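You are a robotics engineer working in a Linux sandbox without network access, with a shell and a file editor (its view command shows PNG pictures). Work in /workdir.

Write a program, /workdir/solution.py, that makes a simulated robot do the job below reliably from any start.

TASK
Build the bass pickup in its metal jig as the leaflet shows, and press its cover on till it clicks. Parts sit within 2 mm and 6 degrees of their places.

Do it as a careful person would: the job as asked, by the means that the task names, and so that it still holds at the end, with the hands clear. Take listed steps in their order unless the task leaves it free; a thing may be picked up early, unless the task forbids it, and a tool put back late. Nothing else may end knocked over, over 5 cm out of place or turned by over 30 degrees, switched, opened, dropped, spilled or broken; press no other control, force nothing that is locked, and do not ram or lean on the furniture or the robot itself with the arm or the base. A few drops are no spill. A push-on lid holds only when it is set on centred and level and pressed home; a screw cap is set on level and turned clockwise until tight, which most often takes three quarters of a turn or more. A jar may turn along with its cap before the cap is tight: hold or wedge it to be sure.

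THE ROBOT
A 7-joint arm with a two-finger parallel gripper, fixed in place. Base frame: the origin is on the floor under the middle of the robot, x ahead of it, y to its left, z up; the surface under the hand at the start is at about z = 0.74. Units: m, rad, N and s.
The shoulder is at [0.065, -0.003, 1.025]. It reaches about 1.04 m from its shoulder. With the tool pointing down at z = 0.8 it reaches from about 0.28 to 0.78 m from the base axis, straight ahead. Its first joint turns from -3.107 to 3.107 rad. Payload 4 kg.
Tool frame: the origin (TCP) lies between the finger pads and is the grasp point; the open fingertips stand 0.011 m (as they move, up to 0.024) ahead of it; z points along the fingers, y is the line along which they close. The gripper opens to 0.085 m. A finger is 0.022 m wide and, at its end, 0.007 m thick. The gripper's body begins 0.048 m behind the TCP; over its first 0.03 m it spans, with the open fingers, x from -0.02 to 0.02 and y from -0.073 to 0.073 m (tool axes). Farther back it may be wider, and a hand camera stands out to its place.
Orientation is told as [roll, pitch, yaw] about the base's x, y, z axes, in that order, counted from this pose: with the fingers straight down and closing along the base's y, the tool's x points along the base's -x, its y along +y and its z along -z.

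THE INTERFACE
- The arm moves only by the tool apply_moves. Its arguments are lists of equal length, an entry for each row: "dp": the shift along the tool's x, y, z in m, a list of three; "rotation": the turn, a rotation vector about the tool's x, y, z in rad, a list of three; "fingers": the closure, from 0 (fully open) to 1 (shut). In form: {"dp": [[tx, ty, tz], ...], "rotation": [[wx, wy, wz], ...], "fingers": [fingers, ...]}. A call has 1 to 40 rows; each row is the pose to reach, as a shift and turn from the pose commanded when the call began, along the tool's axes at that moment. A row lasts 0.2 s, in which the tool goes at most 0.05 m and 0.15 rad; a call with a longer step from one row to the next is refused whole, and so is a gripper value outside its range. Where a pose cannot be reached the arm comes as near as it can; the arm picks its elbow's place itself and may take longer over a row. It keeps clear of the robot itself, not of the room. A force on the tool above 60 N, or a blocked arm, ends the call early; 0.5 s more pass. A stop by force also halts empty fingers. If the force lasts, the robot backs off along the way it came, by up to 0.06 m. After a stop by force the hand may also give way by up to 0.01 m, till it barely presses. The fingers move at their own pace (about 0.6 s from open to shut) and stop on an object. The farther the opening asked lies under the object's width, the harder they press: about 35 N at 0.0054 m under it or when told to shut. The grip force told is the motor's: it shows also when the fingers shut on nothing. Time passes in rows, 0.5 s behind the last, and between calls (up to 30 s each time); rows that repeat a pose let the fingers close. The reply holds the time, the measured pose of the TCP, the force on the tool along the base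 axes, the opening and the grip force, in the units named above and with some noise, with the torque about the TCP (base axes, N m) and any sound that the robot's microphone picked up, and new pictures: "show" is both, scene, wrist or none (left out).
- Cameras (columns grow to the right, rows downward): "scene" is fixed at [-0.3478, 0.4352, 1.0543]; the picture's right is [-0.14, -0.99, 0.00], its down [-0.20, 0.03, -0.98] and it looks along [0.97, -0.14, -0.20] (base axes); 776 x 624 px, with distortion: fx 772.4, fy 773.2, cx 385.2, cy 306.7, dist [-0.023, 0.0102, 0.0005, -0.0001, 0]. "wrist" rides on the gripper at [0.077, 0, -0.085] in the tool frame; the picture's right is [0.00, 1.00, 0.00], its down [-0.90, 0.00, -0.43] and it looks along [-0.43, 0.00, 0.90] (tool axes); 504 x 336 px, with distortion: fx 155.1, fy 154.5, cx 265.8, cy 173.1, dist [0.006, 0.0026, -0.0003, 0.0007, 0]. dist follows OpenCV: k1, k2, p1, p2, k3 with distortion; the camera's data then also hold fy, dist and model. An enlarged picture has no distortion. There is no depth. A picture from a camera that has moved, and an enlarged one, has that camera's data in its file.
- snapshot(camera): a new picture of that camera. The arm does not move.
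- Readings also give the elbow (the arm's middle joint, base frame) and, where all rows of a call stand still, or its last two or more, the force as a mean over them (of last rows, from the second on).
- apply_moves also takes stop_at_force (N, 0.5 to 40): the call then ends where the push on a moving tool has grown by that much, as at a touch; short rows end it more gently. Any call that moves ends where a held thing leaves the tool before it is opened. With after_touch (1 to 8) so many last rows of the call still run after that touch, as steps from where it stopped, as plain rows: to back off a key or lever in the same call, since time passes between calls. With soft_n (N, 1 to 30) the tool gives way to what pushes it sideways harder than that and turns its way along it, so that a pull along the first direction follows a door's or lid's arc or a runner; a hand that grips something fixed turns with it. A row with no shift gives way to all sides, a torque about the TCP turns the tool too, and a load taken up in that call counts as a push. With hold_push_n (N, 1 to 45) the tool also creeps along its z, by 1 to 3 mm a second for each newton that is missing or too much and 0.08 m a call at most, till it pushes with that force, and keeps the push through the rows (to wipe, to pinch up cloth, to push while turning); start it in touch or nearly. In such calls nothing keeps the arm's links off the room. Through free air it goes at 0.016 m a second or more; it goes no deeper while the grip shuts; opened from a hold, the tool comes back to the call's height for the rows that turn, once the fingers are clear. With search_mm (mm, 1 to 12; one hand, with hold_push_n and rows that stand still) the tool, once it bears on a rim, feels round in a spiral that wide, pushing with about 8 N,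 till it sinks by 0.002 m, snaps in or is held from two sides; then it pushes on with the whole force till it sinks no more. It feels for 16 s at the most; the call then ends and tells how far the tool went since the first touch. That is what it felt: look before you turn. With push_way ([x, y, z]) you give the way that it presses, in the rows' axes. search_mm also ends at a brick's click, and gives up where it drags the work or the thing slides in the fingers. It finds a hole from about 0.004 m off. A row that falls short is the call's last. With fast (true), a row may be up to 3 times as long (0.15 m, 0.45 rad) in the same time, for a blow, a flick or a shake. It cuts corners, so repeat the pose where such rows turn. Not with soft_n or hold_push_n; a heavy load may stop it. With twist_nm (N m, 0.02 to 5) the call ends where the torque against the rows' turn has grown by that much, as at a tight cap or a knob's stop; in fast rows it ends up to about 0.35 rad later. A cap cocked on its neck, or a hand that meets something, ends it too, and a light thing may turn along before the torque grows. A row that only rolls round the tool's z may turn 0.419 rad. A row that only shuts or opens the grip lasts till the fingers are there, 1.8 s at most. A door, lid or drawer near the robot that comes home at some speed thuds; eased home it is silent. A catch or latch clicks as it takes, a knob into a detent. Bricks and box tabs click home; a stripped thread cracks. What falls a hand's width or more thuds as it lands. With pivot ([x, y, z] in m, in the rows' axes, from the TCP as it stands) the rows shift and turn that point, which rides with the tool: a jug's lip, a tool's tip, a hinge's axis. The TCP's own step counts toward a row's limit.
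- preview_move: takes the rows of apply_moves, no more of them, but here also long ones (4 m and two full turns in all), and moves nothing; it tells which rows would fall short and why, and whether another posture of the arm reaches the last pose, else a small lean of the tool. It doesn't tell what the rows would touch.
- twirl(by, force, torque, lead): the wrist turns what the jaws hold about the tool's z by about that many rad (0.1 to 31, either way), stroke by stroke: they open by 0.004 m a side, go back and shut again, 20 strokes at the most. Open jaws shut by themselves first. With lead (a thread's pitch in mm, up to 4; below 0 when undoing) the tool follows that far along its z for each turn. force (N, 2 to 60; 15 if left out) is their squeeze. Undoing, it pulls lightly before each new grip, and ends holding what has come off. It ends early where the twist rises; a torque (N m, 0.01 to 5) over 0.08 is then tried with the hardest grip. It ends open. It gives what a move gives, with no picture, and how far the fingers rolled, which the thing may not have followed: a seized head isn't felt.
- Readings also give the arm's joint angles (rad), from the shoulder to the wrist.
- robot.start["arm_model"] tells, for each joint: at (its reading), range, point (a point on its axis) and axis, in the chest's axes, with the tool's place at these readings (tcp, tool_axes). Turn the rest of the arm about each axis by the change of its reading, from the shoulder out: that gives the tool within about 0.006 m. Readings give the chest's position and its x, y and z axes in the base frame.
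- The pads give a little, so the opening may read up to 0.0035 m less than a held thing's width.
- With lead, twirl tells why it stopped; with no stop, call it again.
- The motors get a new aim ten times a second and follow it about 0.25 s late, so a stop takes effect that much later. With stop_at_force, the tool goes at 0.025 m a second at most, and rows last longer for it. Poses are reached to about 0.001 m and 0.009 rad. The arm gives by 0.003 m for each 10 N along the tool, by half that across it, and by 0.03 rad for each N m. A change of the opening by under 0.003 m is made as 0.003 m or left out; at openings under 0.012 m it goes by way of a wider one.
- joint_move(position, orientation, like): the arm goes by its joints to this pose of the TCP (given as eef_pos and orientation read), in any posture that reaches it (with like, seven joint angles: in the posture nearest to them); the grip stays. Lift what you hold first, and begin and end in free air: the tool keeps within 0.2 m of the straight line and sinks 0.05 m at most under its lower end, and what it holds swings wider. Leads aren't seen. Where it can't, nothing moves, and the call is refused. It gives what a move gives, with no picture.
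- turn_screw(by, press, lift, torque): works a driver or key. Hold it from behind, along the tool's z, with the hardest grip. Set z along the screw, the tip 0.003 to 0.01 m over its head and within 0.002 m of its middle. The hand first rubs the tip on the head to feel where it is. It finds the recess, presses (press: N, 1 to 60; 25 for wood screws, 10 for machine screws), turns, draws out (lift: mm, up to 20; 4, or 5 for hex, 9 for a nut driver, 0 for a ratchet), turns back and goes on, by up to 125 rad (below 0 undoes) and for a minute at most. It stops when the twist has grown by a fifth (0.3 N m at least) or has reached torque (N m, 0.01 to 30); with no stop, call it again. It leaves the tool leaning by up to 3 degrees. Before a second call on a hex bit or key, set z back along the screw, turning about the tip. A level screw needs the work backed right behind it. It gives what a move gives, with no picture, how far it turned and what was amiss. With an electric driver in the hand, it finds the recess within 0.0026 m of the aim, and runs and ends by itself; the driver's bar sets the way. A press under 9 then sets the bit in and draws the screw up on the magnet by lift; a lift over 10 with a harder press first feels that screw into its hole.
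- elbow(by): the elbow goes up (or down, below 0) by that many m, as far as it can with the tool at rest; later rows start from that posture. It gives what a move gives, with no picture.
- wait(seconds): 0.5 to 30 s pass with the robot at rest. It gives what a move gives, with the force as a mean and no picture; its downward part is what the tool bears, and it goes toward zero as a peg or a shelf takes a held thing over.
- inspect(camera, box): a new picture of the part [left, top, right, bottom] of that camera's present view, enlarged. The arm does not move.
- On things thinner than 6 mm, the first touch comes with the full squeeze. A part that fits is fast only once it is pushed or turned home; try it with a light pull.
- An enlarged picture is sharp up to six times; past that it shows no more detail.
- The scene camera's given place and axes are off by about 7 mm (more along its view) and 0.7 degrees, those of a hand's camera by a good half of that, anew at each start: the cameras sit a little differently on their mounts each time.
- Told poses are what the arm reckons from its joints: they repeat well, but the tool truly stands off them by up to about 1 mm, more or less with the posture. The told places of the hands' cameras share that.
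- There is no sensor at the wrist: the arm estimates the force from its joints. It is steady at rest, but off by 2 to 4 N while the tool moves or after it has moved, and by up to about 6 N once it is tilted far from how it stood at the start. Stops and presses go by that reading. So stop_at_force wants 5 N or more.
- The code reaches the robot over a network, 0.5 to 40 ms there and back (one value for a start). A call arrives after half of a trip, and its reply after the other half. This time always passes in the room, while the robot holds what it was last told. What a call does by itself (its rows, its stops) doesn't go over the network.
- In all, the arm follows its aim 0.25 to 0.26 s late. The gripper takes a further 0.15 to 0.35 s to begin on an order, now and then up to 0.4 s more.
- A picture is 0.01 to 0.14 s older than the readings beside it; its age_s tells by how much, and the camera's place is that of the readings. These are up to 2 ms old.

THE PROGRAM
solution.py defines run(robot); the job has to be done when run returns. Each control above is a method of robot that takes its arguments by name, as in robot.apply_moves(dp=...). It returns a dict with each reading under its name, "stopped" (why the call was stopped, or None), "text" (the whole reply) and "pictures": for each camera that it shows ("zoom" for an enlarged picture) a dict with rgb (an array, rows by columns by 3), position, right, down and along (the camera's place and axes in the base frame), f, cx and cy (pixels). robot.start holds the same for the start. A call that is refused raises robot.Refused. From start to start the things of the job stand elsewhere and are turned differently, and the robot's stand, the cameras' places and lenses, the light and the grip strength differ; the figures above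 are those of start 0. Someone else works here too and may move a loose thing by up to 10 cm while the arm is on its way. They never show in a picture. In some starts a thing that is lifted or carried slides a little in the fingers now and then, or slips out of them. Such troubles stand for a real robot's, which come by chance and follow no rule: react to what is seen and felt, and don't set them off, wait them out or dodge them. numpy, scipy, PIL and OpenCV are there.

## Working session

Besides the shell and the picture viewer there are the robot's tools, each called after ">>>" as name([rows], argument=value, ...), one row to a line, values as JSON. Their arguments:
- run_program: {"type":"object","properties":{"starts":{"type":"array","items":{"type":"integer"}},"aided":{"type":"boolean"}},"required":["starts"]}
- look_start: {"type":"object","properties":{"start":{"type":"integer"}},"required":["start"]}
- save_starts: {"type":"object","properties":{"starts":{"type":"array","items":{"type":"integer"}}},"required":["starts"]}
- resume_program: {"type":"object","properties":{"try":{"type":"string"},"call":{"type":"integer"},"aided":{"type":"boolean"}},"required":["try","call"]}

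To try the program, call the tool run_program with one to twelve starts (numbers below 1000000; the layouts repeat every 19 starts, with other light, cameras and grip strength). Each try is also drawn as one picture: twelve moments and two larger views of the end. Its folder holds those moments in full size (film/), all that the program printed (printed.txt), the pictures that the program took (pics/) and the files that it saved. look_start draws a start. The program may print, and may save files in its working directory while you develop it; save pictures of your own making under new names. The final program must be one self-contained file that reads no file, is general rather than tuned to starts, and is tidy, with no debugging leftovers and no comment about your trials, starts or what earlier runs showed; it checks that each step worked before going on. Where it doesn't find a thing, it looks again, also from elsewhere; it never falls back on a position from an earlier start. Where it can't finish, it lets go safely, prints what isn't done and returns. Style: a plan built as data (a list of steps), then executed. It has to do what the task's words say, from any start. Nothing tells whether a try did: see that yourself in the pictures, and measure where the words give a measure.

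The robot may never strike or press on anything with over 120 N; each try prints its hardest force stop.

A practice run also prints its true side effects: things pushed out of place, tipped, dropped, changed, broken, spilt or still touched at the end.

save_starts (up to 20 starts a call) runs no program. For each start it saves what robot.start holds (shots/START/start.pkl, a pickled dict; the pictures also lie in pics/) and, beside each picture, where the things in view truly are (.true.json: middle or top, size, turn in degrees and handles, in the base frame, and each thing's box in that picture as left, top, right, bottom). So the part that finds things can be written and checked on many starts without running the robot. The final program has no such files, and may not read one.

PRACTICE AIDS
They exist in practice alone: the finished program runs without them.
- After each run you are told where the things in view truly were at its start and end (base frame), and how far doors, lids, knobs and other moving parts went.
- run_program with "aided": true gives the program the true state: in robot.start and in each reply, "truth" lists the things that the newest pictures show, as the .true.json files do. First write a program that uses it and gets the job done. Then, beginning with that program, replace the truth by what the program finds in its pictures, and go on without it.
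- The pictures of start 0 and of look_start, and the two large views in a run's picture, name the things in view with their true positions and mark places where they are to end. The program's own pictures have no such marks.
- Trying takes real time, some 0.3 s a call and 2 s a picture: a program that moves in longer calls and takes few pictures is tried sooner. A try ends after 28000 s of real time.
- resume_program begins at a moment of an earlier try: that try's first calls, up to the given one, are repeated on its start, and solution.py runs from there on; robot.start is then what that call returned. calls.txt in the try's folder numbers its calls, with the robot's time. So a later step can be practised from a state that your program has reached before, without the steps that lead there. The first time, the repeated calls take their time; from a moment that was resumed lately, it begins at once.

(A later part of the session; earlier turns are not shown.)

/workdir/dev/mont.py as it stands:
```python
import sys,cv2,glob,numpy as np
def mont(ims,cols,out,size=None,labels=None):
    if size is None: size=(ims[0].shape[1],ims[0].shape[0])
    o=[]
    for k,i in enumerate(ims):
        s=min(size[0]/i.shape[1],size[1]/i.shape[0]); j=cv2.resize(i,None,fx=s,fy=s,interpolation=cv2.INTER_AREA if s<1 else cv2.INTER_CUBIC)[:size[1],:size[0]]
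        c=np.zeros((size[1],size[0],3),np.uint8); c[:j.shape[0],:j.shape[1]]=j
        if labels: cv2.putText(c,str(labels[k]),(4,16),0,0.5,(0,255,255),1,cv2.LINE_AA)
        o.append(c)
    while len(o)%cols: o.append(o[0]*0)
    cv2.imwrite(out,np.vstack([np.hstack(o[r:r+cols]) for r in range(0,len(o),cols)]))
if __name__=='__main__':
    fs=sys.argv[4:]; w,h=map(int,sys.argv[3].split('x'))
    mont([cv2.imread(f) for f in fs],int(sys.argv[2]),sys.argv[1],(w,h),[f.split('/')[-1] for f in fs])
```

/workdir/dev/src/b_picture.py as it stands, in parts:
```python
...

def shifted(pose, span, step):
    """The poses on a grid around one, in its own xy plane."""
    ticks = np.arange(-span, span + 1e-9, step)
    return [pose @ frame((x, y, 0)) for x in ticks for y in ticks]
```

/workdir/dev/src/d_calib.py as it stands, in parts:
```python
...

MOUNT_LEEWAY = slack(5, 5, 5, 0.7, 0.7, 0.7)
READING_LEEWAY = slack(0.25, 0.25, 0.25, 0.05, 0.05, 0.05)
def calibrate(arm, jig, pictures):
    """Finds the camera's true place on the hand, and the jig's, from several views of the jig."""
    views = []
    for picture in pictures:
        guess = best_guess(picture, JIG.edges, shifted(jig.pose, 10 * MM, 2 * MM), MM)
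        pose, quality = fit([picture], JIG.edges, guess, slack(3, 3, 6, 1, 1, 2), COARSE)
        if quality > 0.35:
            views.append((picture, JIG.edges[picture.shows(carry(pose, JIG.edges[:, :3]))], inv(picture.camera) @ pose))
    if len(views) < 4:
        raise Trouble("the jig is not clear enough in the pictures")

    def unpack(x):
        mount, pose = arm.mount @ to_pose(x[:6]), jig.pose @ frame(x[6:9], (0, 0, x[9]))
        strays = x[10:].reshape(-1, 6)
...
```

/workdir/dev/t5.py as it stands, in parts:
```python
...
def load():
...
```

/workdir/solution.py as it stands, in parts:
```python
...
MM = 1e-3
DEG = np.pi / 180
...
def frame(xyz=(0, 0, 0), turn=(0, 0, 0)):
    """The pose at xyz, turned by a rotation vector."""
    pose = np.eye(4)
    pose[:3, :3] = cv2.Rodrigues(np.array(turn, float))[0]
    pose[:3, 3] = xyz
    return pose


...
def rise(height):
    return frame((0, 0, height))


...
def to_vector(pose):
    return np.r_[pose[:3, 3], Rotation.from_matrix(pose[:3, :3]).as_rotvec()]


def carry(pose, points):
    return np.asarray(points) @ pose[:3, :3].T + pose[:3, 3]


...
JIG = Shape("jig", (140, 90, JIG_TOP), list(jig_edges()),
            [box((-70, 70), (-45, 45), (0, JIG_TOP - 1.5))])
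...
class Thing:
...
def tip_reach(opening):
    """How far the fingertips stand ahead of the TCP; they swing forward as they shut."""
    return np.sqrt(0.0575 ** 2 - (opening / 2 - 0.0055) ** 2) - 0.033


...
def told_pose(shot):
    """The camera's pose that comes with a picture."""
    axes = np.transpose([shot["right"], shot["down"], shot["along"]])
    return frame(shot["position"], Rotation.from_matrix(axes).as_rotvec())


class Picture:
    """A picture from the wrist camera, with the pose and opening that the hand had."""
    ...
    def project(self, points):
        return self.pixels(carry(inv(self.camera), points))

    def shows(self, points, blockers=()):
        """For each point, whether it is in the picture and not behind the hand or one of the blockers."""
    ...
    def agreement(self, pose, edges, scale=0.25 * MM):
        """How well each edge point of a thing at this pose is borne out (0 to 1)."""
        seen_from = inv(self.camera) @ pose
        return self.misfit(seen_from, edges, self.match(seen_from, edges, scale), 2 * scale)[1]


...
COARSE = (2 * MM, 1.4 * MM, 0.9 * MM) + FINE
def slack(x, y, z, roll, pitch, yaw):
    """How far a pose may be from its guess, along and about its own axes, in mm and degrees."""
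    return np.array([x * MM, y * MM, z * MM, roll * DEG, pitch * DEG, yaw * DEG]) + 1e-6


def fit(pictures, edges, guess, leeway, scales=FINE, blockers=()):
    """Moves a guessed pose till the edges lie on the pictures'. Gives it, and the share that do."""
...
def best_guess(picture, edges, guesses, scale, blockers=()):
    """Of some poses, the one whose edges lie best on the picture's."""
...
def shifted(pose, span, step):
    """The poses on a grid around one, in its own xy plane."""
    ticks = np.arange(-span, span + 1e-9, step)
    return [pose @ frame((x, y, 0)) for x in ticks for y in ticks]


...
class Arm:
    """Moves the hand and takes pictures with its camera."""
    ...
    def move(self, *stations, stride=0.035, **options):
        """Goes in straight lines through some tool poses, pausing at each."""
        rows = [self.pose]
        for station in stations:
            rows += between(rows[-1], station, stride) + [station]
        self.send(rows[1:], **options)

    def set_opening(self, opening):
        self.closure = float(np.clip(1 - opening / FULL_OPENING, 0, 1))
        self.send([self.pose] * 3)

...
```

View /workdir/v/a.png

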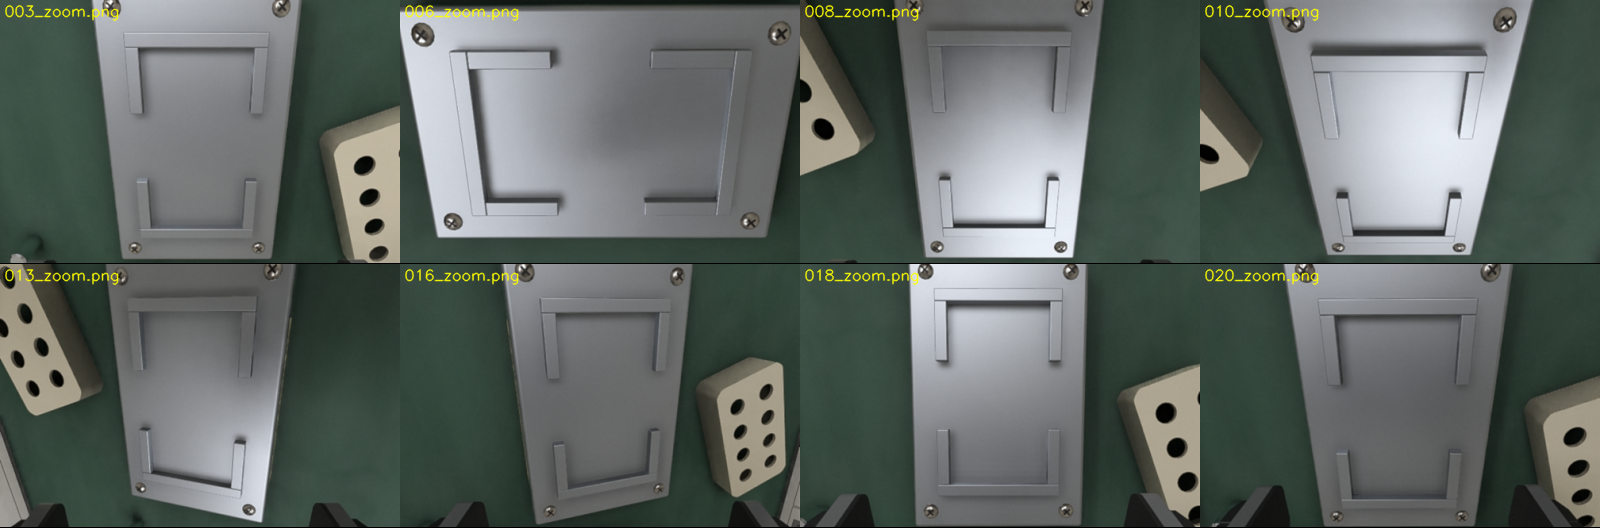

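```bash
cd /workdir && cat runs/007_start4/pics/003_zoom.json; cat > dev/rp.py <<'E'
import json,glob,pickle,sys,time
sys.path[:0]=['/workdir','/workdir/dev']
from solution import *
from mont import mont
np.set_printoptions(precision=2,suppress=True,linewidth=200)
def sv(T):
    v=to_vector(T); return np.r_[v[:3]/MM,v[3:]/DEG]
class FakeArm: pass
def shot(f):
    d=json.load(open(f[:-4]+'.json')); d['rgb']=cv2.imread(f)[...,::-1].copy(); return d
def overlay(p,items,k=1.5):
    im=cv2.resize(p.rgb[...,::-1],None,fx=k,fy=k,interpolation=cv2.INTER_CUBIC)
    for edges,pose,bl in items:
        e=edges[p.shows(carry(pose,edges[:,:3]),bl)]
        if len(e)<2: continue
        for u,a in zip(p.project(carry(pose,e[:,:3])),p.agreement(pose,e)):
            cv2.circle(im,tuple(np.round((u*k+(k-1)/2)*16).astype(int)),14,(0,255,0) if a>.5 else (255,0,255),-1,cv2.LINE_AA,4)
    return im
E
cat > dev/u1.py <<'E'
from rp import *
a=FakeArm(); w=shot('runs/007_start4/pics/000_wrist.png'); print({k:v for k,v in w.items() if k!='rgb'})
a.mount=frame((.077,0,-.085))@np.array([[0,-.9036,-.4284,0],[1,0,0,0],[0,-.4284,.9036,0],[0,0,0,1]]); a.opening=.085
P=[]
for f in sorted(glob.glob('runs/007_start4/pics/*_zoom.png')):
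    d=shot(f); a.pose=told_pose(d)@inv(a.mount); P.append(Picture(d,a))
J=frame((.501,.253,.74),(0,0,-45*DEG))@frame((-.156,.06,0)); ims=[]
for p in P:
    t=time.time(); g=best_guess(p,JIG.edges,shifted(J,10*MM,2*MM),MM)
    pose,q=fit([p],JIG.edges,g,slack(3,3,6,1,1,2),COARSE); print(sv(inv(J)@g),sv(inv(J)@pose),q,time.time()-t); ims.append(overlay(p,[(JIG.edges,pose,())],1))
mont(ims[:6],3,'v/a.png')
E
python3 dev/u1.py
```

```text
{"position": [0.3934, 0.4448, 0.9331], "right": [0.7061, 0.7082, -0.0002], "down": [0.6383, -0.6364, 0.4332], "along": [0.3066, -0.306, -0.9014], "f": 417.8, "cx": 249.0, "cy": 250.9, "age_s": 0.041}{'position': [0.1982, 0.3681, 1.0972], 'right': [-0.0001, 1.0, 0.0014], 'down': [0.9026, -0.0005, 0.4306], 'along': [0.4306, 0.0015, -0.9026], 'f': 155.1, 'cx': 265.8, 'cy': 173.1, 'fy': 154.5, 'dist': [0.006, 0.0026, -0.0003, 0.0007, 0], 'model': 'radial', 'age_s': 0.026}
[0. 2. 0. 0. 0. 0.] [ 1.54  2.25 -0.71  0.57 -2.01  0.16] 0.2779239908352103 0.04844927787780762
[6. 8. 0. 0. 0. 0.] [ 6.24  8.04 -0.05  0.3  -1.98  0.13] 0.27119057180550443 0.05674409866333008
[10.  2.  0.  0.  0.  0.] [10.9   2.43  0.53  0.92 -1.51 -0.01] 0.28440259089180814 0.04727363586425781
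[10.  2.  0.  0.  0.  0.] [11.07  1.53  2.06  0.07 -0.03 -0.07] 0.45107174531889094 0.05117487907409668
[10.  4.  0.  0.  0.  0.] [10.46  3.64 -0.22  1.31 -0.59 -0.14] 0.30491868545521394 0.04700064659118652
[ 2. -4.  0.  0.  0.  0.] [ 1.75 -4.67  0.38 -1.67 -0.86 -0.25] 0.2827832112542998 0.047473907470703125
[2. 2. 0. 0. 0. 0.] [ 2.79  2.43  1.74  0.95 -2.38  0.04] 0.2756394152805871 0.047944068908691406
[4. 4. 0. 0. 0. 0.] [ 2.02  3.2   1.21  0.25 -2.71 -0.18] 0.2328552111062609 0.04836297035217285
```

View /workdir/v/a.png

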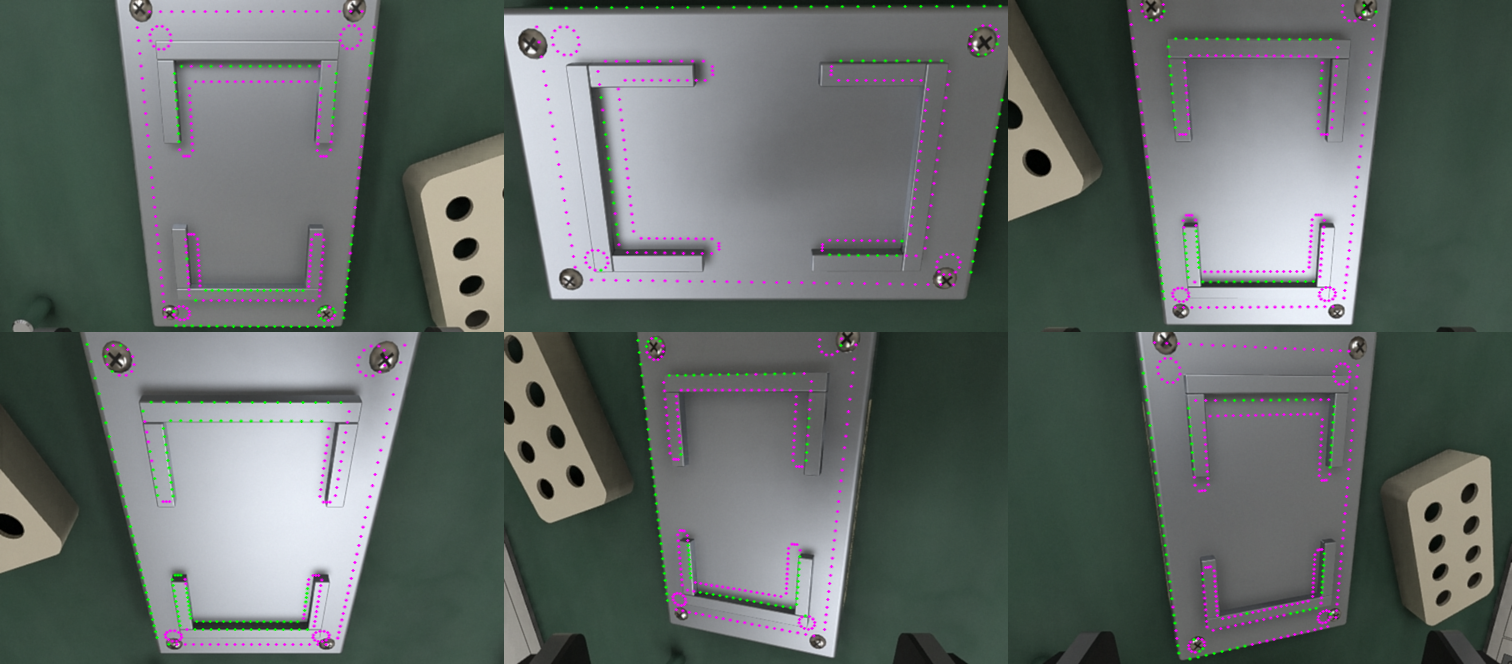

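```bash
cd /workdir && python3 - <<'E'
import re
f='dev/src/b_picture.py'; s=open(f).read()
s=s[:s.index('def shifted')]+'''def shifted(pose, span, step, height_span=0.0):
    """The poses on a grid around one, along its own axes."""
    ticks = np.arange(-span, span + 1e-9, step)
    heights = np.arange(-height_span, height_span + 1e-9, 2 * step)
    return [pose @ frame(xyz) for xyz in itertools.product(ticks, ticks, heights)]

'''
open(f,'w').write(s)
f='dev/src/d_calib.py'; s=open(f).read()
s=s.replace("shifted(jig.pose, 10 * MM, 2 * MM), MM)","shifted(jig.pose, 16 * MM, 2 * MM, 20 * MM), MM)").replace("slack(3, 3, 6, 1, 1, 2), COARSE)","slack(2, 2, 3, 1, 1, 2), COARSE[1:])")
open(f,'w').write(s)
s=open('dev/u1.py').read()
s=s.replace("shifted(J,10*MM,2*MM)","shifted(J,16*MM,2*MM,20*MM)").replace("slack(3,3,6,1,1,2),COARSE)","slack(2,2,3,1,1,2),COARSE[1:])")
s+="""
j=Thing(JIG,J); calibrate(a,j,P); print(sv(j.pose))
mont([overlay(p,[(JIG.edges,j.pose,())],1) for p in P[:6]],3,'v/a.png')
"""
open('dev/u1.py','w').write(s)
E
cat dev/src/[a-d]_*.py dev/x1.py > solution.py; python3 dev/u1.py
```

```text
{'position': [0.1982, 0.3681, 1.0972], 'right': [-0.0001, 1.0, 0.0014], 'down': [0.9026, -0.0005, 0.4306], 'along': [0.4306, 0.0015, -0.9026], 'f': 155.1, 'cx': 265.8, 'cy': 173.1, 'fy': 154.5, 'dist': [0.006, 0.0026, -0.0003, 0.0007, 0], 'model': 'radial', 'age_s': 0.026}
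[-6.  0. 12.  0.  0.  0.] [-7.14 -0.77 12.39  0.42 -0.48  0.06] 0.7810927351516578 0.951880693435669
[ 2.  8. 12.  0.  0.  0.] [ 1.25  8.26 12.55 -0.01 -0.45  0.14] 0.781297290098306 1.1410956382751465
[10.  0. 12.  0.  0.  0.] [ 9.84  0.05 12.59  0.39  0.09  0.07] 0.6722081208250223 0.9519169330596924
[12.  0.  8.  0.  0.  0.] [13.21  0.31  8.53  0.64  0.23  0.03] 0.6277888710333287 1.061429500579834
[10. -4. 12.  0.  0.  0.] [ 9.98 -4.42 12.17  0.25 -0.15  0.08] 0.6348947479509112 1.1005277633666992
[-6. -6. 12.  0.  0.  0.] [-6.83 -5.   11.65  0.46 -0.37  0.05] 0.6610106382109524 1.0048139095306396
[-2.  0. 16.  0.  0.  0.] [-2.06 -0.41 14.43  0.85 -0.27  0.06] 0.7503888100173162 0.9586505889892578
[-6.  0. 12.  0.  0.  0.] [-7.07 -0.23 12.76  0.45 -0.12  0.04] 0.7618041396280772 1.0431783199310303
strays [[-0.17, 0.22, -0.05, -0.12, 0.07, -0.12], [-0.1, -0.02, -0.06, 0.28, -0.17, -0.11], [-0.06, -0.07, -0.02, -0.13, -0.14, 0.06], [0.09, 0.03, -0.16, -0.14, 0.04, 0.04], [-0.02, 0.06, 0.23, -0.35, -0.04, -0.1], [0.14, 0.14, 0.12, 0.05, 0.1, 0.26], [0.09, -0.09, -0.11, 0.11, 0.17, 0.39], [0.0, -0.26, 0.07, 0.31, -0.02, -0.35]] mount [ 1.17  2.42 15.37  2.05 -6.98 12.04]
[433.86 404.57 739.69   0.     0.   -45.7 ]
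```

View /workdir/v/a.png

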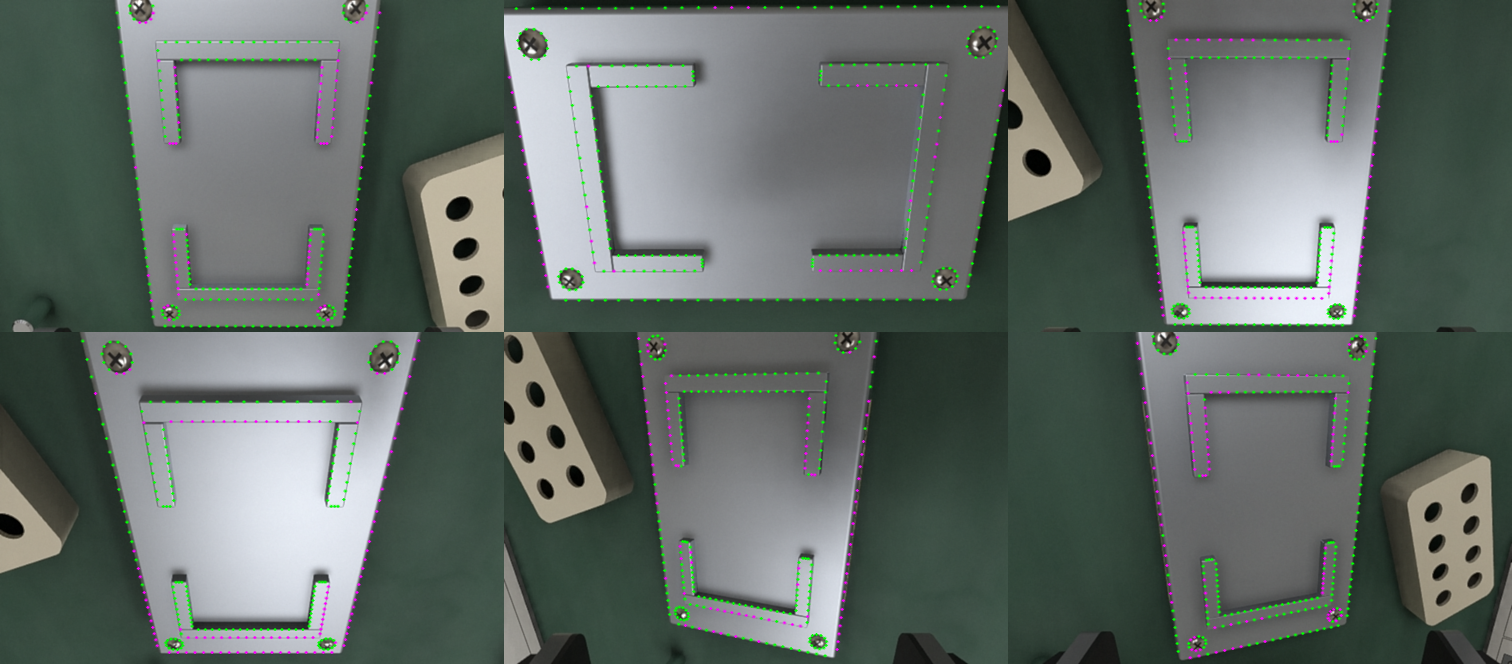

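```bash
cd /workdir && sed -i 's/MOUNT_LEEWAY = slack(5, 5, 5,/MOUNT_LEEWAY = slack(4, 4, 9,/' dev/src/d_calib.py && cat dev/src/[a-d]_*.py dev/x1.py > solution.py
```

```text
(no output)
```

>>> run_program(starts=[4], aided=true)

```text
start 4: the program ran to its end; ended at 336 s after 257 calls; force stops 0; side effects: none; picture: runs/008_start4/film.png
truly, at the start (base frame, m): brass baseplate middle [0.319, 0.562, 0.751], turned -42.0 degrees; grey ferrite bar middle [0.257, 0.369, 0.744], turned -28.0 degrees; wound bobbin middle [0.366, 0.269, 0.746], turned 127.0 degrees; wound bobbin middle [0.217, 0.424, 0.746], turned 32.0 degrees; steel pole piece middle [0.58, 0.181, 0.751], turned 14.0 degrees; steel pole piece middle [0.407, 0.284, 0.751], turned 22.0 degrees; steel pole piece middle [0.437, 0.156, 0.751], turned -66.0 degrees; steel pole piece middle [0.392, 0.519, 0.751], turned 80.0 degrees; steel pole piece middle [0.627, 0.382, 0.751], turned -121.0 degrees; steel pole piece middle [0.256, 0.312, 0.751], turned -130.0 degrees; steel pole piece middle [0.399, 0.152, 0.751], turned -118.0 degrees; steel pole piece middle [0.28, 0.259, 0.751], turned -108.0 degrees; cream bass pickup cover middle [0.53, 0.457, 0.751], turned 155.0 degrees; hand brush middle [0.05, 0.594, 0.889], turned -43.0 degrees; pole block middle [0.501, 0.253, 0.748], turned -45.0 degrees
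truly, at the end (base frame, m): brass baseplate middle [0.433, 0.405, 0.769], turned -45.0 degrees; wound bobbin middle [0.441, 0.413, 0.775], turned 135.0 degrees; wound bobbin middle [0.425, 0.398, 0.775], turned 135.0 degrees; steel pole piece middle [0.421, 0.433, 0.772], turned 83.0 degrees; steel pole piece middle [0.434, 0.419, 0.772], turned 73.0 degrees; steel pole piece middle [0.447, 0.406, 0.772], turned -14.0 degrees; steel pole piece middle [0.461, 0.393, 0.772], turned 105.0 degrees; steel pole piece middle [0.405, 0.417, 0.772], turned -71.0 degrees; steel pole piece middle [0.418, 0.404, 0.772], turned -103.0 degrees; steel pole piece middle [0.432, 0.391, 0.772], turned -74.0 degrees; steel pole piece middle [0.445, 0.378, 0.772], turned -73.0 degrees; cream bass pickup cover middle [0.433, 0.405, 0.772], turned 135.0 degrees; pole block middle [0.501, 0.253, 0.748], turned -45.0 degrees; bass pickup leaflet middle [0.657, 0.566, 0.873], turned -42.0 degrees; hand brush middle [0.05, 0.594, 0.889], turned -43.0 degrees
 [ 0.01 -0.22  0.    0.   -0.   -0.  ] 0.56 reg [ 0.19 -0.14  0.04 -0.   -0.   -0.01] 0.62 off [-0.35 -1.27 23.21 -0.11  0.11  0.36]
 h 21.0 [ 0.11  0.12 -0.39] [-0.5  0.1  0.9] None 0.0096
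 h 19.0 [0.61 0.22 0.71] [-1.   0.7  1.7] None 0.0096
 h 17.0 [-0.09  0.02 -1.09] [-0.7  0.6  0.4] None 0.0096
 h 7.4 [-0.09  0.22  1.05] [ 1.  -0.5  0.9] None 0.0096
seated [ 0.01 -0.11  0.68  0.    0.    0.  ] 0.77 0.63
== pole piece seen [-0.18 -0.02  0.   -0.    0.    0.  ] 0.79 reach True
at [ 0.13  0.91 -0.1  -0.23  0.06 -0.19] [-1.6  0.5  0.7]
w 0.0096 [-1.7  0.5  1.1]
held [-0.01 -0.18 -0.    0.    0.    0.  ] 0.51 reg [-0.03 -0.15 -0.05  0.    0.    0.  ] 0.68 off [-0.94 -0.36 27.09  0.11  0.23 -0.06]
held [-0.08 -0.06 -0.    0.   -0.    0.  ] 0.56 reg [ 0.15  0.06 -0.04  0.    0.    0.  ] 0.68 off [-0.24  0.43 22.89 -0.23 -0.17 -0.06]
 h 21.0 [ 0.27 -0.46  0.19] [-0.5  1.4  1.1] None 0.0096
 h 19.0 [-0.93 -0.16 -0.61] [-0.3  0.2  0.2] None 0.0096
 h 17.0 [ 0.57 -0.26  0.49] [-1.4  0.3  0.5] None 0.0096
 h 7.3 [-0.23  0.04  0.85] [-0.7 -0.4  1. ] None 0.0096
seated [ 0.02  0.24  1.67 -0.    0.    0.  ] 0.55 0.48
== cover seen [-0.27 -0.23 -0.1   0.02 -0.05 -0.14] 0.88 reach True
at [-0.3  -0.74 -0.   -0.11  0.11  0.18] [0.3 0.1 1.8]
w 0.0493 [0.3 0.2 1.8]
held [ 0.16  0.02 -0.11  0.03 -0.15 -0.29] 0.86 reg [-0.02 -0.11  0.04  0.    0.   -0.  ] 0.8 off [  0.13  -0.73  28.09   0.06   0.23 179.66]
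held [-0.05 -0.04 -0.04 -0.01  0.02 -0.03] 0.87 reg [ 0.1  -0.12  0.08  0.    0.   -0.01] 0.82 off [  -0.52    0.87   25.72   -0.03   -0.21 -179.9 ]
 h 23.0 [ 0.06 -0.77 -0.55] [-1.3  0.1  1.3] None 0.0493
 h 21.0 [-0.04  0.43  0.25] [-1.4 -1.   1.1] None 0.0493
 h 19.0 [-0.04 -0.77  0.15] [-2.7  0.8  1.1] None 0.0493
 h 0.0 [0.26 0.53 2.85] [-2.5 -2.2  6. ] None 0.0493
search time: 323.5 | eef_pos: [0.4343, 0.4043, 0.7929] | orientation: [0.004, 0.012, -0.805] | wrist_force: [0.1, 4.2, 0.4] | mean force: [-2.36, 0.11, 7.89] | torque: [0.09, -0.16, 0.36] | width: 0.0493 | gripper_force: 40.7 | joint angles: [0.799, 0.834, -0.024, 1.449, 0.007, 0.855, 1.515] | elbow: [0.2811, 0.22, 1.3071] | joints allow a turn about the tool's z of: [5.411, -2.269] | the tool went since the first touch: [0.0 [ 0.86 -0.47  2.95]
 press -0.002 [ 0.76 -0.27  2.55] [-0.8  1.2  8.7] 0
 press -0.004 [ 0.96 -0.37  2.15] [-2.6 -2.4 19.3] 0
 press -0.006 [0.66 0.13 1.15] [-3.4 -3.8 31.1] 0
 press -0.009 [ 0.66  0.33 -5.85] [-4.3 -4.8 36.7] 0
seated [ 0.19 -0.57  3.61  5.13 -0.03 -0.17] 0.78 0.45
```

```bash
cd /workdir && head -64 runs/008_start4/printed.txt | cut -c1-700; grep search runs/008_start4/printed.txt | cut -c1-100; ls runs/008_start4; cd runs/008_start4; python3 ../../dev/mont.py ../../v/a.png 3 530x350 d004* d005* d006* d008* d009* d011* d012* d014* d015*; python3 ../../dev/mont.py ../../v/b.png 3 530x350 d016* d017* d018* d026* d027* d038* d039* d041* d042*
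```

```text
True True True True True True True True strays [[-0.18, 0.22, 0.09, -0.13, -0.03, 0.06], [-0.29, 0.09, -0.09, 0.13, -0.36, -0.04], [-0.06, 0.07, 0.21, -0.31, -0.1, 0.18], [0.06, -0.21, -0.08, 0.12, 0.2, 0.04], [0.06, 0.0, 0.21, -0.26, 0.02, -0.1], [-0.15, 0.01, 0.06, 0.17, -0.2, 0.22], [0.08, -0.11, -0.16, 0.13, 0.17, 0.32], [0.48, -0.06, -0.24, 0.15, 0.31, -0.63]] mount [ 1.57  2.1  15.57  2.78 -4.12  8.73]
jig [433.28 405.22 739.45   0.     0.   -45.47]
== baseplate seen [ 0.77 -0.3   0.12 -0.   -0.06 -0.65] 0.87 reach True
at [-0.31 -0.75 -0.19  0.    0.11 -0.14] [ 0.2 -0.1  0.1]
w 0.0435 [-0.1  0.1  0. ]
held [ 0.53 -0.07 -0.23  0.03 -0.09 -0.1 ] 0.82 reg [ 0.1  -0.    0.23  0.   -0.   -0.02] 0.63 off [ 0.07  0.08 11.69  0.2   0.03 -0.35]
held [ 0.05  0.09  0.01  0.02 -0.04  0.09] 0.8 reg [ 0.28 -0.09  0.13 -0.   -0.    0.  ] 0.62 off [ 0.25  0.21  7.69 -0.19 -0.36  0.35]
 h 6.0 [0.29 0.11 0.18] [-0.9 -0.2 -0.7] None 0.0435
 h 4.0 [-0.21 -0.39 -0.42] [-0.2  0.2 -1. ] None 0.0435
 h 2.0 [0.39 0.41 0.28] [-0.6 -1.5 -1.6] None 0.0435
 h 0.0 [-0.01  0.21  0.78] [ 1.4 -0.1  1.1] None 0.0435
seated [ 0.03 -0.03  0.23 -0.05 -0.21  0.04] 0.85 0.59
== ferrite bar seen [ 0.21  0.04 -1.    0.    0.05 -0.94] 0.81 reach True
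at [ 0.19  0.54 -0.4   0.17 -0.   -0.23] [-1.  -0.2  1. ]
w 0.0107 [-1.2 -0.1  0.5]
held [-0.22 -0.05 -0.11 -0.    0.16 -0.09] 0.77 reg [ 0.34  0.08  0.05 -0.    0.   -0.01] 0.78 off [-0.94 -0.47 10.38 -0.01  0.44  0.08]
held [-0.09  0.   -0.05  0.01  0.22 -0.01] 0.79 reg [ 0.39  0.07  0.1  -0.    0.   -0.01] 0.78 off [-0.28 -0.02  7.09 -0.39  0.32  0.13]
 h 5.0 [-0.38  0.33 -0.06] [ 0.6 -0.7 -0.5] None 0.0107
 h 3.0 [-0.38  0.13  0.74] [-0.2  1.3  0.2] None 0.0107
 h 1.0 [-0.28 -0.17  0.84] [-0.5  1.3  2.1] None 0.0107
 h 0.8 [-0.18 -0.07  1.05] [-1.3  0.4  4.9] None 0.0107
seated [ 0.03 -0.15  0.82  0.07  0.78  0.1 ] 0.7 0.69
== bobbin seen [-0.05  0.11 -0.58  0.   -0.01 -0.91] 0.7 reach True
at [-0.56  0.27 -0.04  0.11  0.11  0.12] [0.7 0.6 0.5]
w 0.0215 [0.5 0.6 0.5]
held [-0.01 -0.07 -0.23  0.03 -0.2  -0.28] 0.64 reg [ 0.18 -0.19  0.02 -0.    0.    0.01] 0.67 off [  1.27   0.03  18.8    0.41   0.5  179.55]
held [-0.09  0.04 -0.12  0.02  0.08 -0.07] 0.68 reg [ 0.05 -0.04  0.05 -0.   -0.   -0.01] 0.65 off [  -0.43    0.16   15.64    0.35    0.1  -179.99]
 h 13.0 [-0.1  -0.16 -0.44] [-1.3  0.4 -0.5] None 0.0215
 h 11.0 [-0.    0.04 -0.24] [-0.5  0.5  0.5] None 0.0215
 h 9.0 [-0.1   0.24  0.06] [-1.2  0.5  0.1] None 0.0215
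 h 0.0 [0.6  0.04 1.46] [-0.9  0.4  2.9] None 0.0215
seated [ 0.81  0.25  0.4   0.1  -0.48 -0.08] 0.63 0.68
== bobbin seen [-0.46 -0.1  -0.36  0.   -0.09 -0.41] 0.8 reach True
at [ 0.4   0.57  0.16  0.   -0.11  0.1 ] [-0.6  0.3  0.6]
w 0.0212 [-0.7 -0.1  0.5]
held [ 0.27 -0.05 -0.13  0.02 -0.19 -0.35] 0.63 reg [ 0.21 -0.01 -0.04 -0.    0.   -0.01] 0.63 off [ -0.94   0.03  18.75   0.3    0.03 179.88]
held [-0.01  0.02 -0.03  0.02 -0.04 -0.05] 0.64 reg [ 0.3  -0.07  0.02 -0.    0.    0.  ] 0.62 off [ -0.75   0.21  14.87   0.36   0.06 179.82]
 h 13.0 [ 0.32 -0.06  0.29] [-0.5  1.6  0.2] None 0.0212
 h 11.0 [-0.18 -0.16 -0.91] [-1.6  1.2  1. ] None 0.0212
 h 9.0 [-0.38 -0.46  0.99] [-0.3  0.3 -0.5] None 0.0212
 h 5.4 [0.62 0.04 0.68] [-2.   0.1  3.7] None 0.0212
seated [ 0.57 -0.02 -0.19  0.05  0.3  -0.23] 0.62 0.52
== pole piece seen [-0.26  0.4  -0.    0.01 -0.01  0.  ] 0.77 reach True
at [-0.05 -0.45 -0.2  -0.    0.17  0.17] [-0.4  1.   0.6]
w 0.0096 [-0.1  1.1  0.6]
held [ 0.03 -0.18  0.    0.   -0.   -0.  ] 0.48 reg [-0.24 -0.34  0.05  0.   -0.    0.  ] 0.5 off [ 0.49  0.04 26.8   0.   -0.11  0.23]
held [ 0.03 -0.01 -0.   -0.    0.    0.  ] 0.5 reg [-0.23 -0.53  0.03  0.   -0.    0.01] 0.52 off [ 0.51  0.27 23.32  0.29  0.11 -0.12]
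 h 21.0 [-0.15 -0.13 -0.08] [-0.5  0.5  0.6] None 0.0096
 h 19.0 [ 0.05  0.07 -0.08] [-0.8  1.5  1.5] None 0.0096
 h 17.0 [-0.45  0.37  0.52] [-0.7  1.4  1.4] None 0.0096
 h 7.2 [0.55 0.17 0.65] [-1.4  0.8  4. ] None 0.0096
seated [ 0.   -0.15  0.93  0.    0.   -0.  ] 0.57 0.38
== pole piece seen [ 0.25 -0.5  -0.    0.01 -0.    0.  ] 0.81 reach True
at [-0.04 -0.02  0.4   0.    0.    0.09] [-1.2  0.7  1.4]
w 0.0096 [-1.1  0.7  1.6]
held [ 0.02  0.01  0.    0.    0.   -0.  ] 0.48 reg [-0.07 -0.62  0.03  0.   -0.    0.  ] 0.38 off [-0.07  0.16 27.62 -0.    0.    0.06]
held [-0.09  0.18 -0.   -0.    0.    0.  ] 0.48 reg [-0.01 -0.3   0.05  0.    0.    0.01] 0.34 off [-0.23  0.3  23.2  -0.   -0.    0.05]
 h 21.0 [0.19 0.39 0.8 ] [0.1 0.7 3. ] None 0.0096
 h 19.0 [0.39 0.59 2.7 ] [-0.8 -0.2  7.2] None 0.0096
search time: 159.4 | eef_pos: [0.4344, 0.4176, 0.8052] | orientation: [0.016, 0.005, -0.796] | wrist_force: [-1.0, 1.6, 1.6] | mean force: [-1.05, 0.65, 7.4] | torque: [-0.13, -0.19, 0.09] | width: 0.0096 | gripper_force: 40.5 | joint angles: [0.86, 0.826, 0.045, 1.415, -0.049, 0.887, 1.546] | elbow: [0.266, 0.2311, 1.3099] | joints allow a turn about the tool's z of: [5.236, -2.269] | the tool went since the first touch: [-0 [ 0.09 -1.91  8.5 ]
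seated [ 0.03 -0.17  2.15  0.    0.   -0.  ] 0.66 0.52
== pole piece seen [-0.47 -0.09  0.    0.    0.    0.  ] 0.82 reach True
at [ 0.3  -0.16  0.2  -0.    0.29  0.43] [-0.3 -0.1  1.2]
w 0.0096 [-0.4 -0.2  1.2]
search time: 159.4 | eef_pos: [0.4344, 0.4176, 0.8052] | orientation: [0.016, 0.005, -0.796] | wrist
search time: 323.5 | eef_pos: [0.4343, 0.4043, 0.7929] | orientation: [0.004, 0.012, -0.805] | wrist
calls.txt
d001_jig.png
d002_jig.png
d003_jig.png
d004_table.png
d005_hover.png
d006_seated.png
d007_table.png
d008_hover.png
d009_seated.png
d010_table.png
d011_hover.png
d012_seated.png
d013_table.png
d014_hover.png
d015_seated.png
d016_table.png
d017_hover.png
d018_seated.png
d019_table.png
d020_hover.png
d021_seated.png
d022_table.png
d023_hover.png
d024_seated.png
d025_table.png
d026_hover.png
d027_seated.png
d028_table.png
d029_hover.png
d030_seated.png
d031_table.png
d032_hover.png
d033_seated.png
d034_table.png
d035_hover.png
d036_seated.png
d037_table.png
d038_hover.png
d039_seated.png
d040_table.png
d041_hover.png
d042_seated.png
film
film.png
pics
printed.txt
solution.py
```

View /workdir/v/a.png

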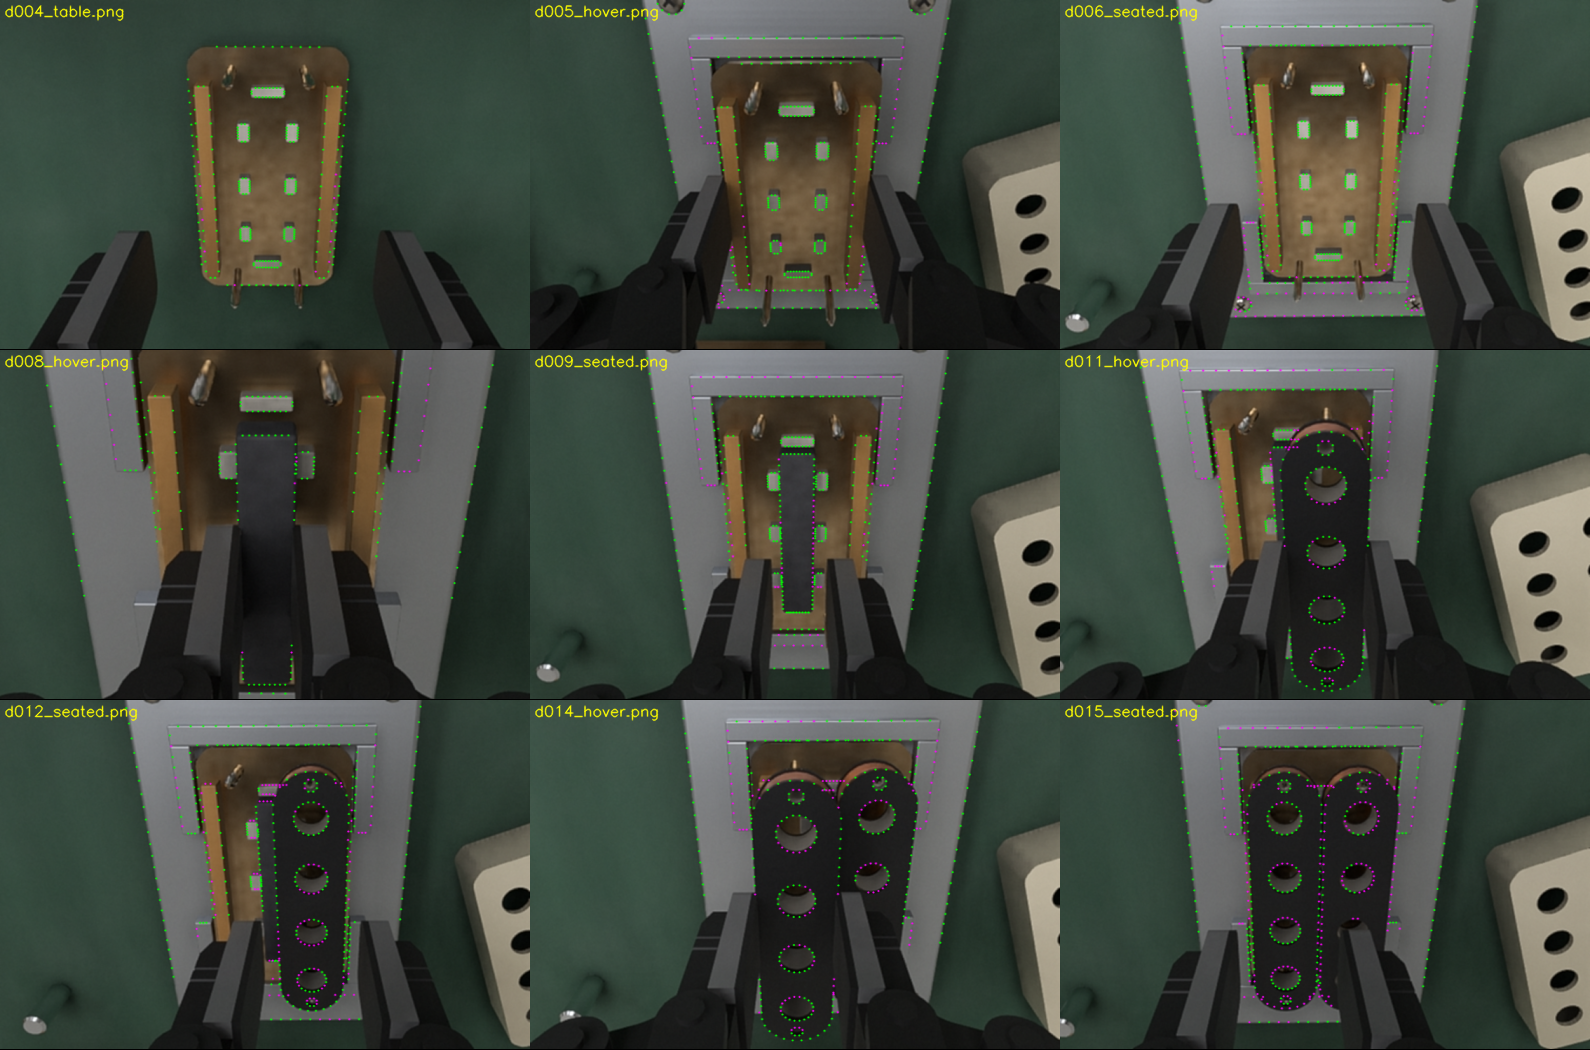

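View /workdir/v/b.png

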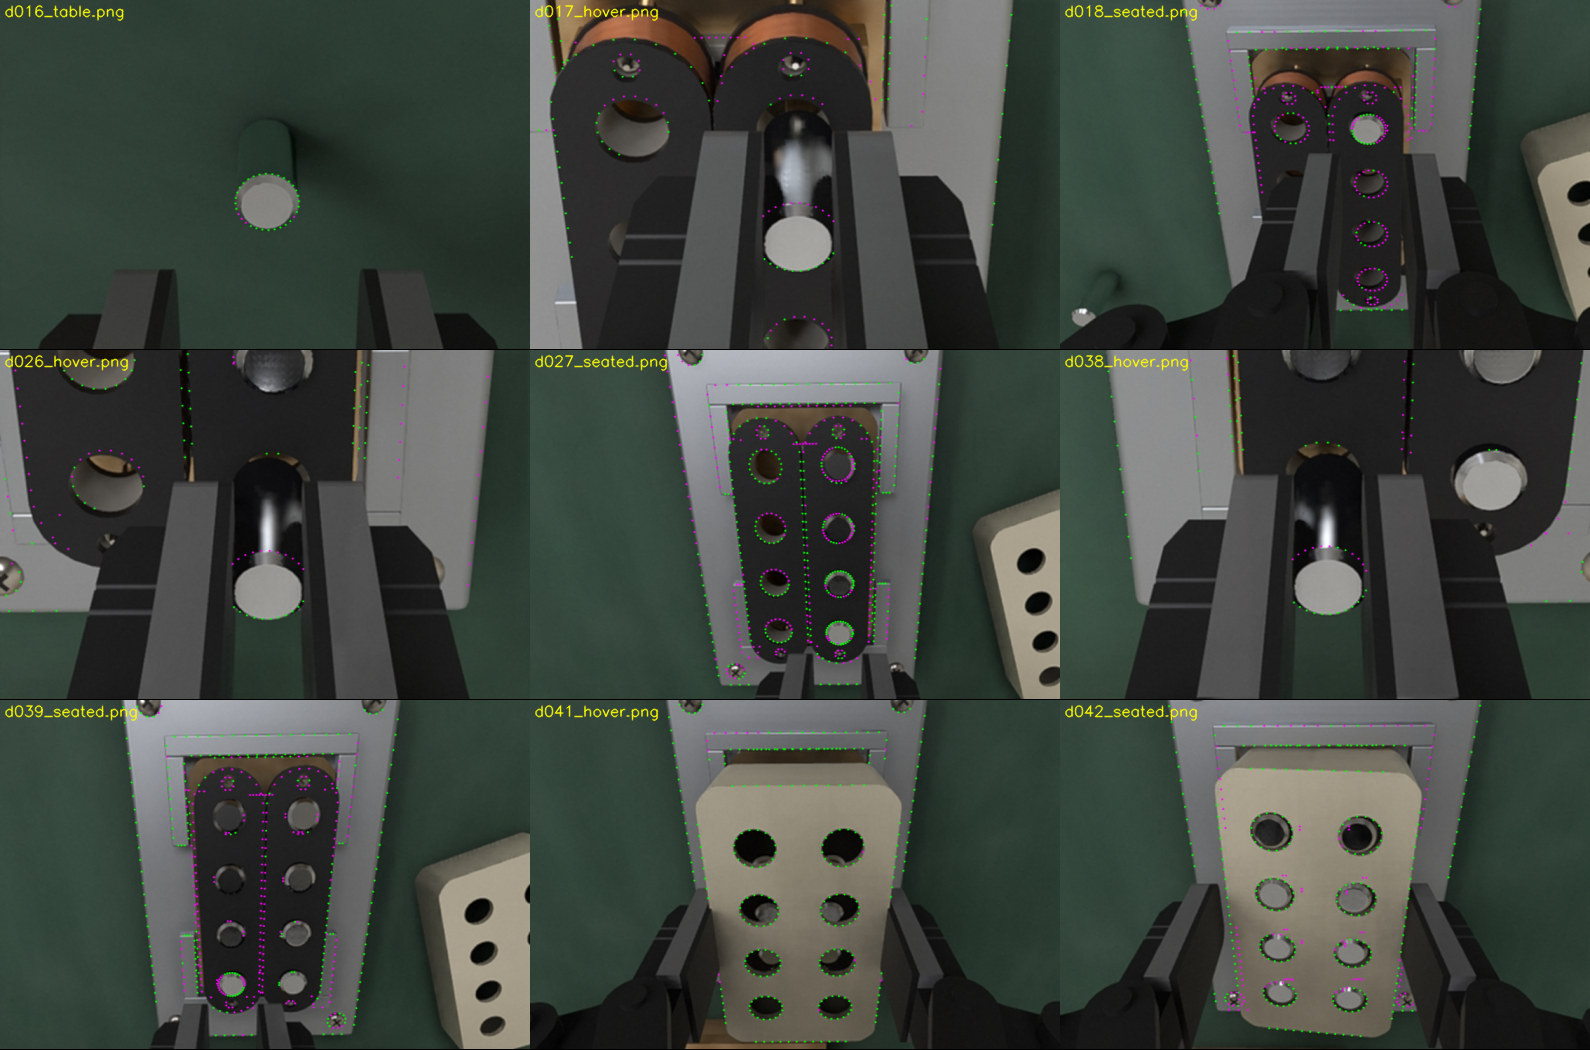

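```bash
cd /workdir && tail -22 runs/008_start4/calls.txt; cat > dev/x2.py <<'E'

# ---- experiment
exec(open('/workdir/dev/x1.py').read().split('def run')[0]) if False else None
np.set_printoptions(precision=2,suppress=True,linewidth=200)
def run(robot):
    print({k:v for k,v in robot.start.items() if k not in('pictures','truth','text','arm_model')}, robot.start['pictures'].keys())
    class R:
        start=robot.start
    s=dict(robot.start); s['pictures']=robot.snapshot(camera='wrist')['pictures']; robot.start=s
    arm=Arm(robot); arm.closure=1
    def say(tag):
        print(tag,np.round(arm.pose[:3,3]*1e3,1),arm.force,arm.opening,arm.clicks,arm.stopped)
    real=arm.take_readings
    def tr(r):
        real(r); ex=[l for l in r['text'].split('\n') if not l.startswith(('time','eef','orient','wrist_f','torque','width','gripper_f','joint','elbow','chest','mean'))]
        if ex: print('   TEXT',ex,[k for k in r.keys() if k not in s])
        if 'truth' in r and r['truth']: pass
    arm.take_readings=tr
    say('start'); arm.set_opening(.056); say('open'); arm.move(rise(.035)@arm.pose,stride=.01)
    p0=arm.pose.copy()
    def look():
        r=robot.inspect(camera='wrist',box=[170,110,360,236]); t=r['truth']; t=t['things'] if isinstance(t,dict) else t
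        print([ (x['name'][:12],x['centre'],x['foot_top_z'],x['tilt']) for x in t if 'cover' in x['name']], [x for x in t if 'cover' in x['name']][0].keys())
    look(); arm.set_opening(0.012)
    top=p0.copy(); top[2,3]=.783+tip_reach(.012)
    arm.move(rise(.003)@top,stride=.005); say('above')
    for h in range(0,-16,-2):
        arm.move(rise(h*MM)@top,stride=.001); say(h)
        if arm.force[2]>45: break
    arm.move(p0); arm.set_opening(.06); look()
    print(robot.preview_move(dp=[[0,0,0],[-.5,0,0]],rotation=[[0,0,0],[0,0,0]],fingers=[0,0]))
E
cat dev/src/[a-d]_*.py dev/x2.py > solution.py
```

```text
236 292.9 s apply_moves
237 294.9 s apply_moves
238 296.3 s apply_moves
239 297.8 s apply_moves
240 299.1 s apply_moves
241 299.1 s inspect
242 300.1 s apply_moves
243 300.1 s inspect
244 301.2 s apply_moves
245 302.4 s apply_moves
246 303.5 s apply_moves
247 306.8 s apply_moves
248 323.5 s apply_moves
249 325.0 s apply_moves
250 326.7 s apply_moves
251 328.6 s apply_moves
252 330.7 s apply_moves
253 331.6 s apply_moves
254 333.5 s apply_moves
255 335.0 s apply_moves
256 335.0 s inspect
257 336.4 s apply_moves
```

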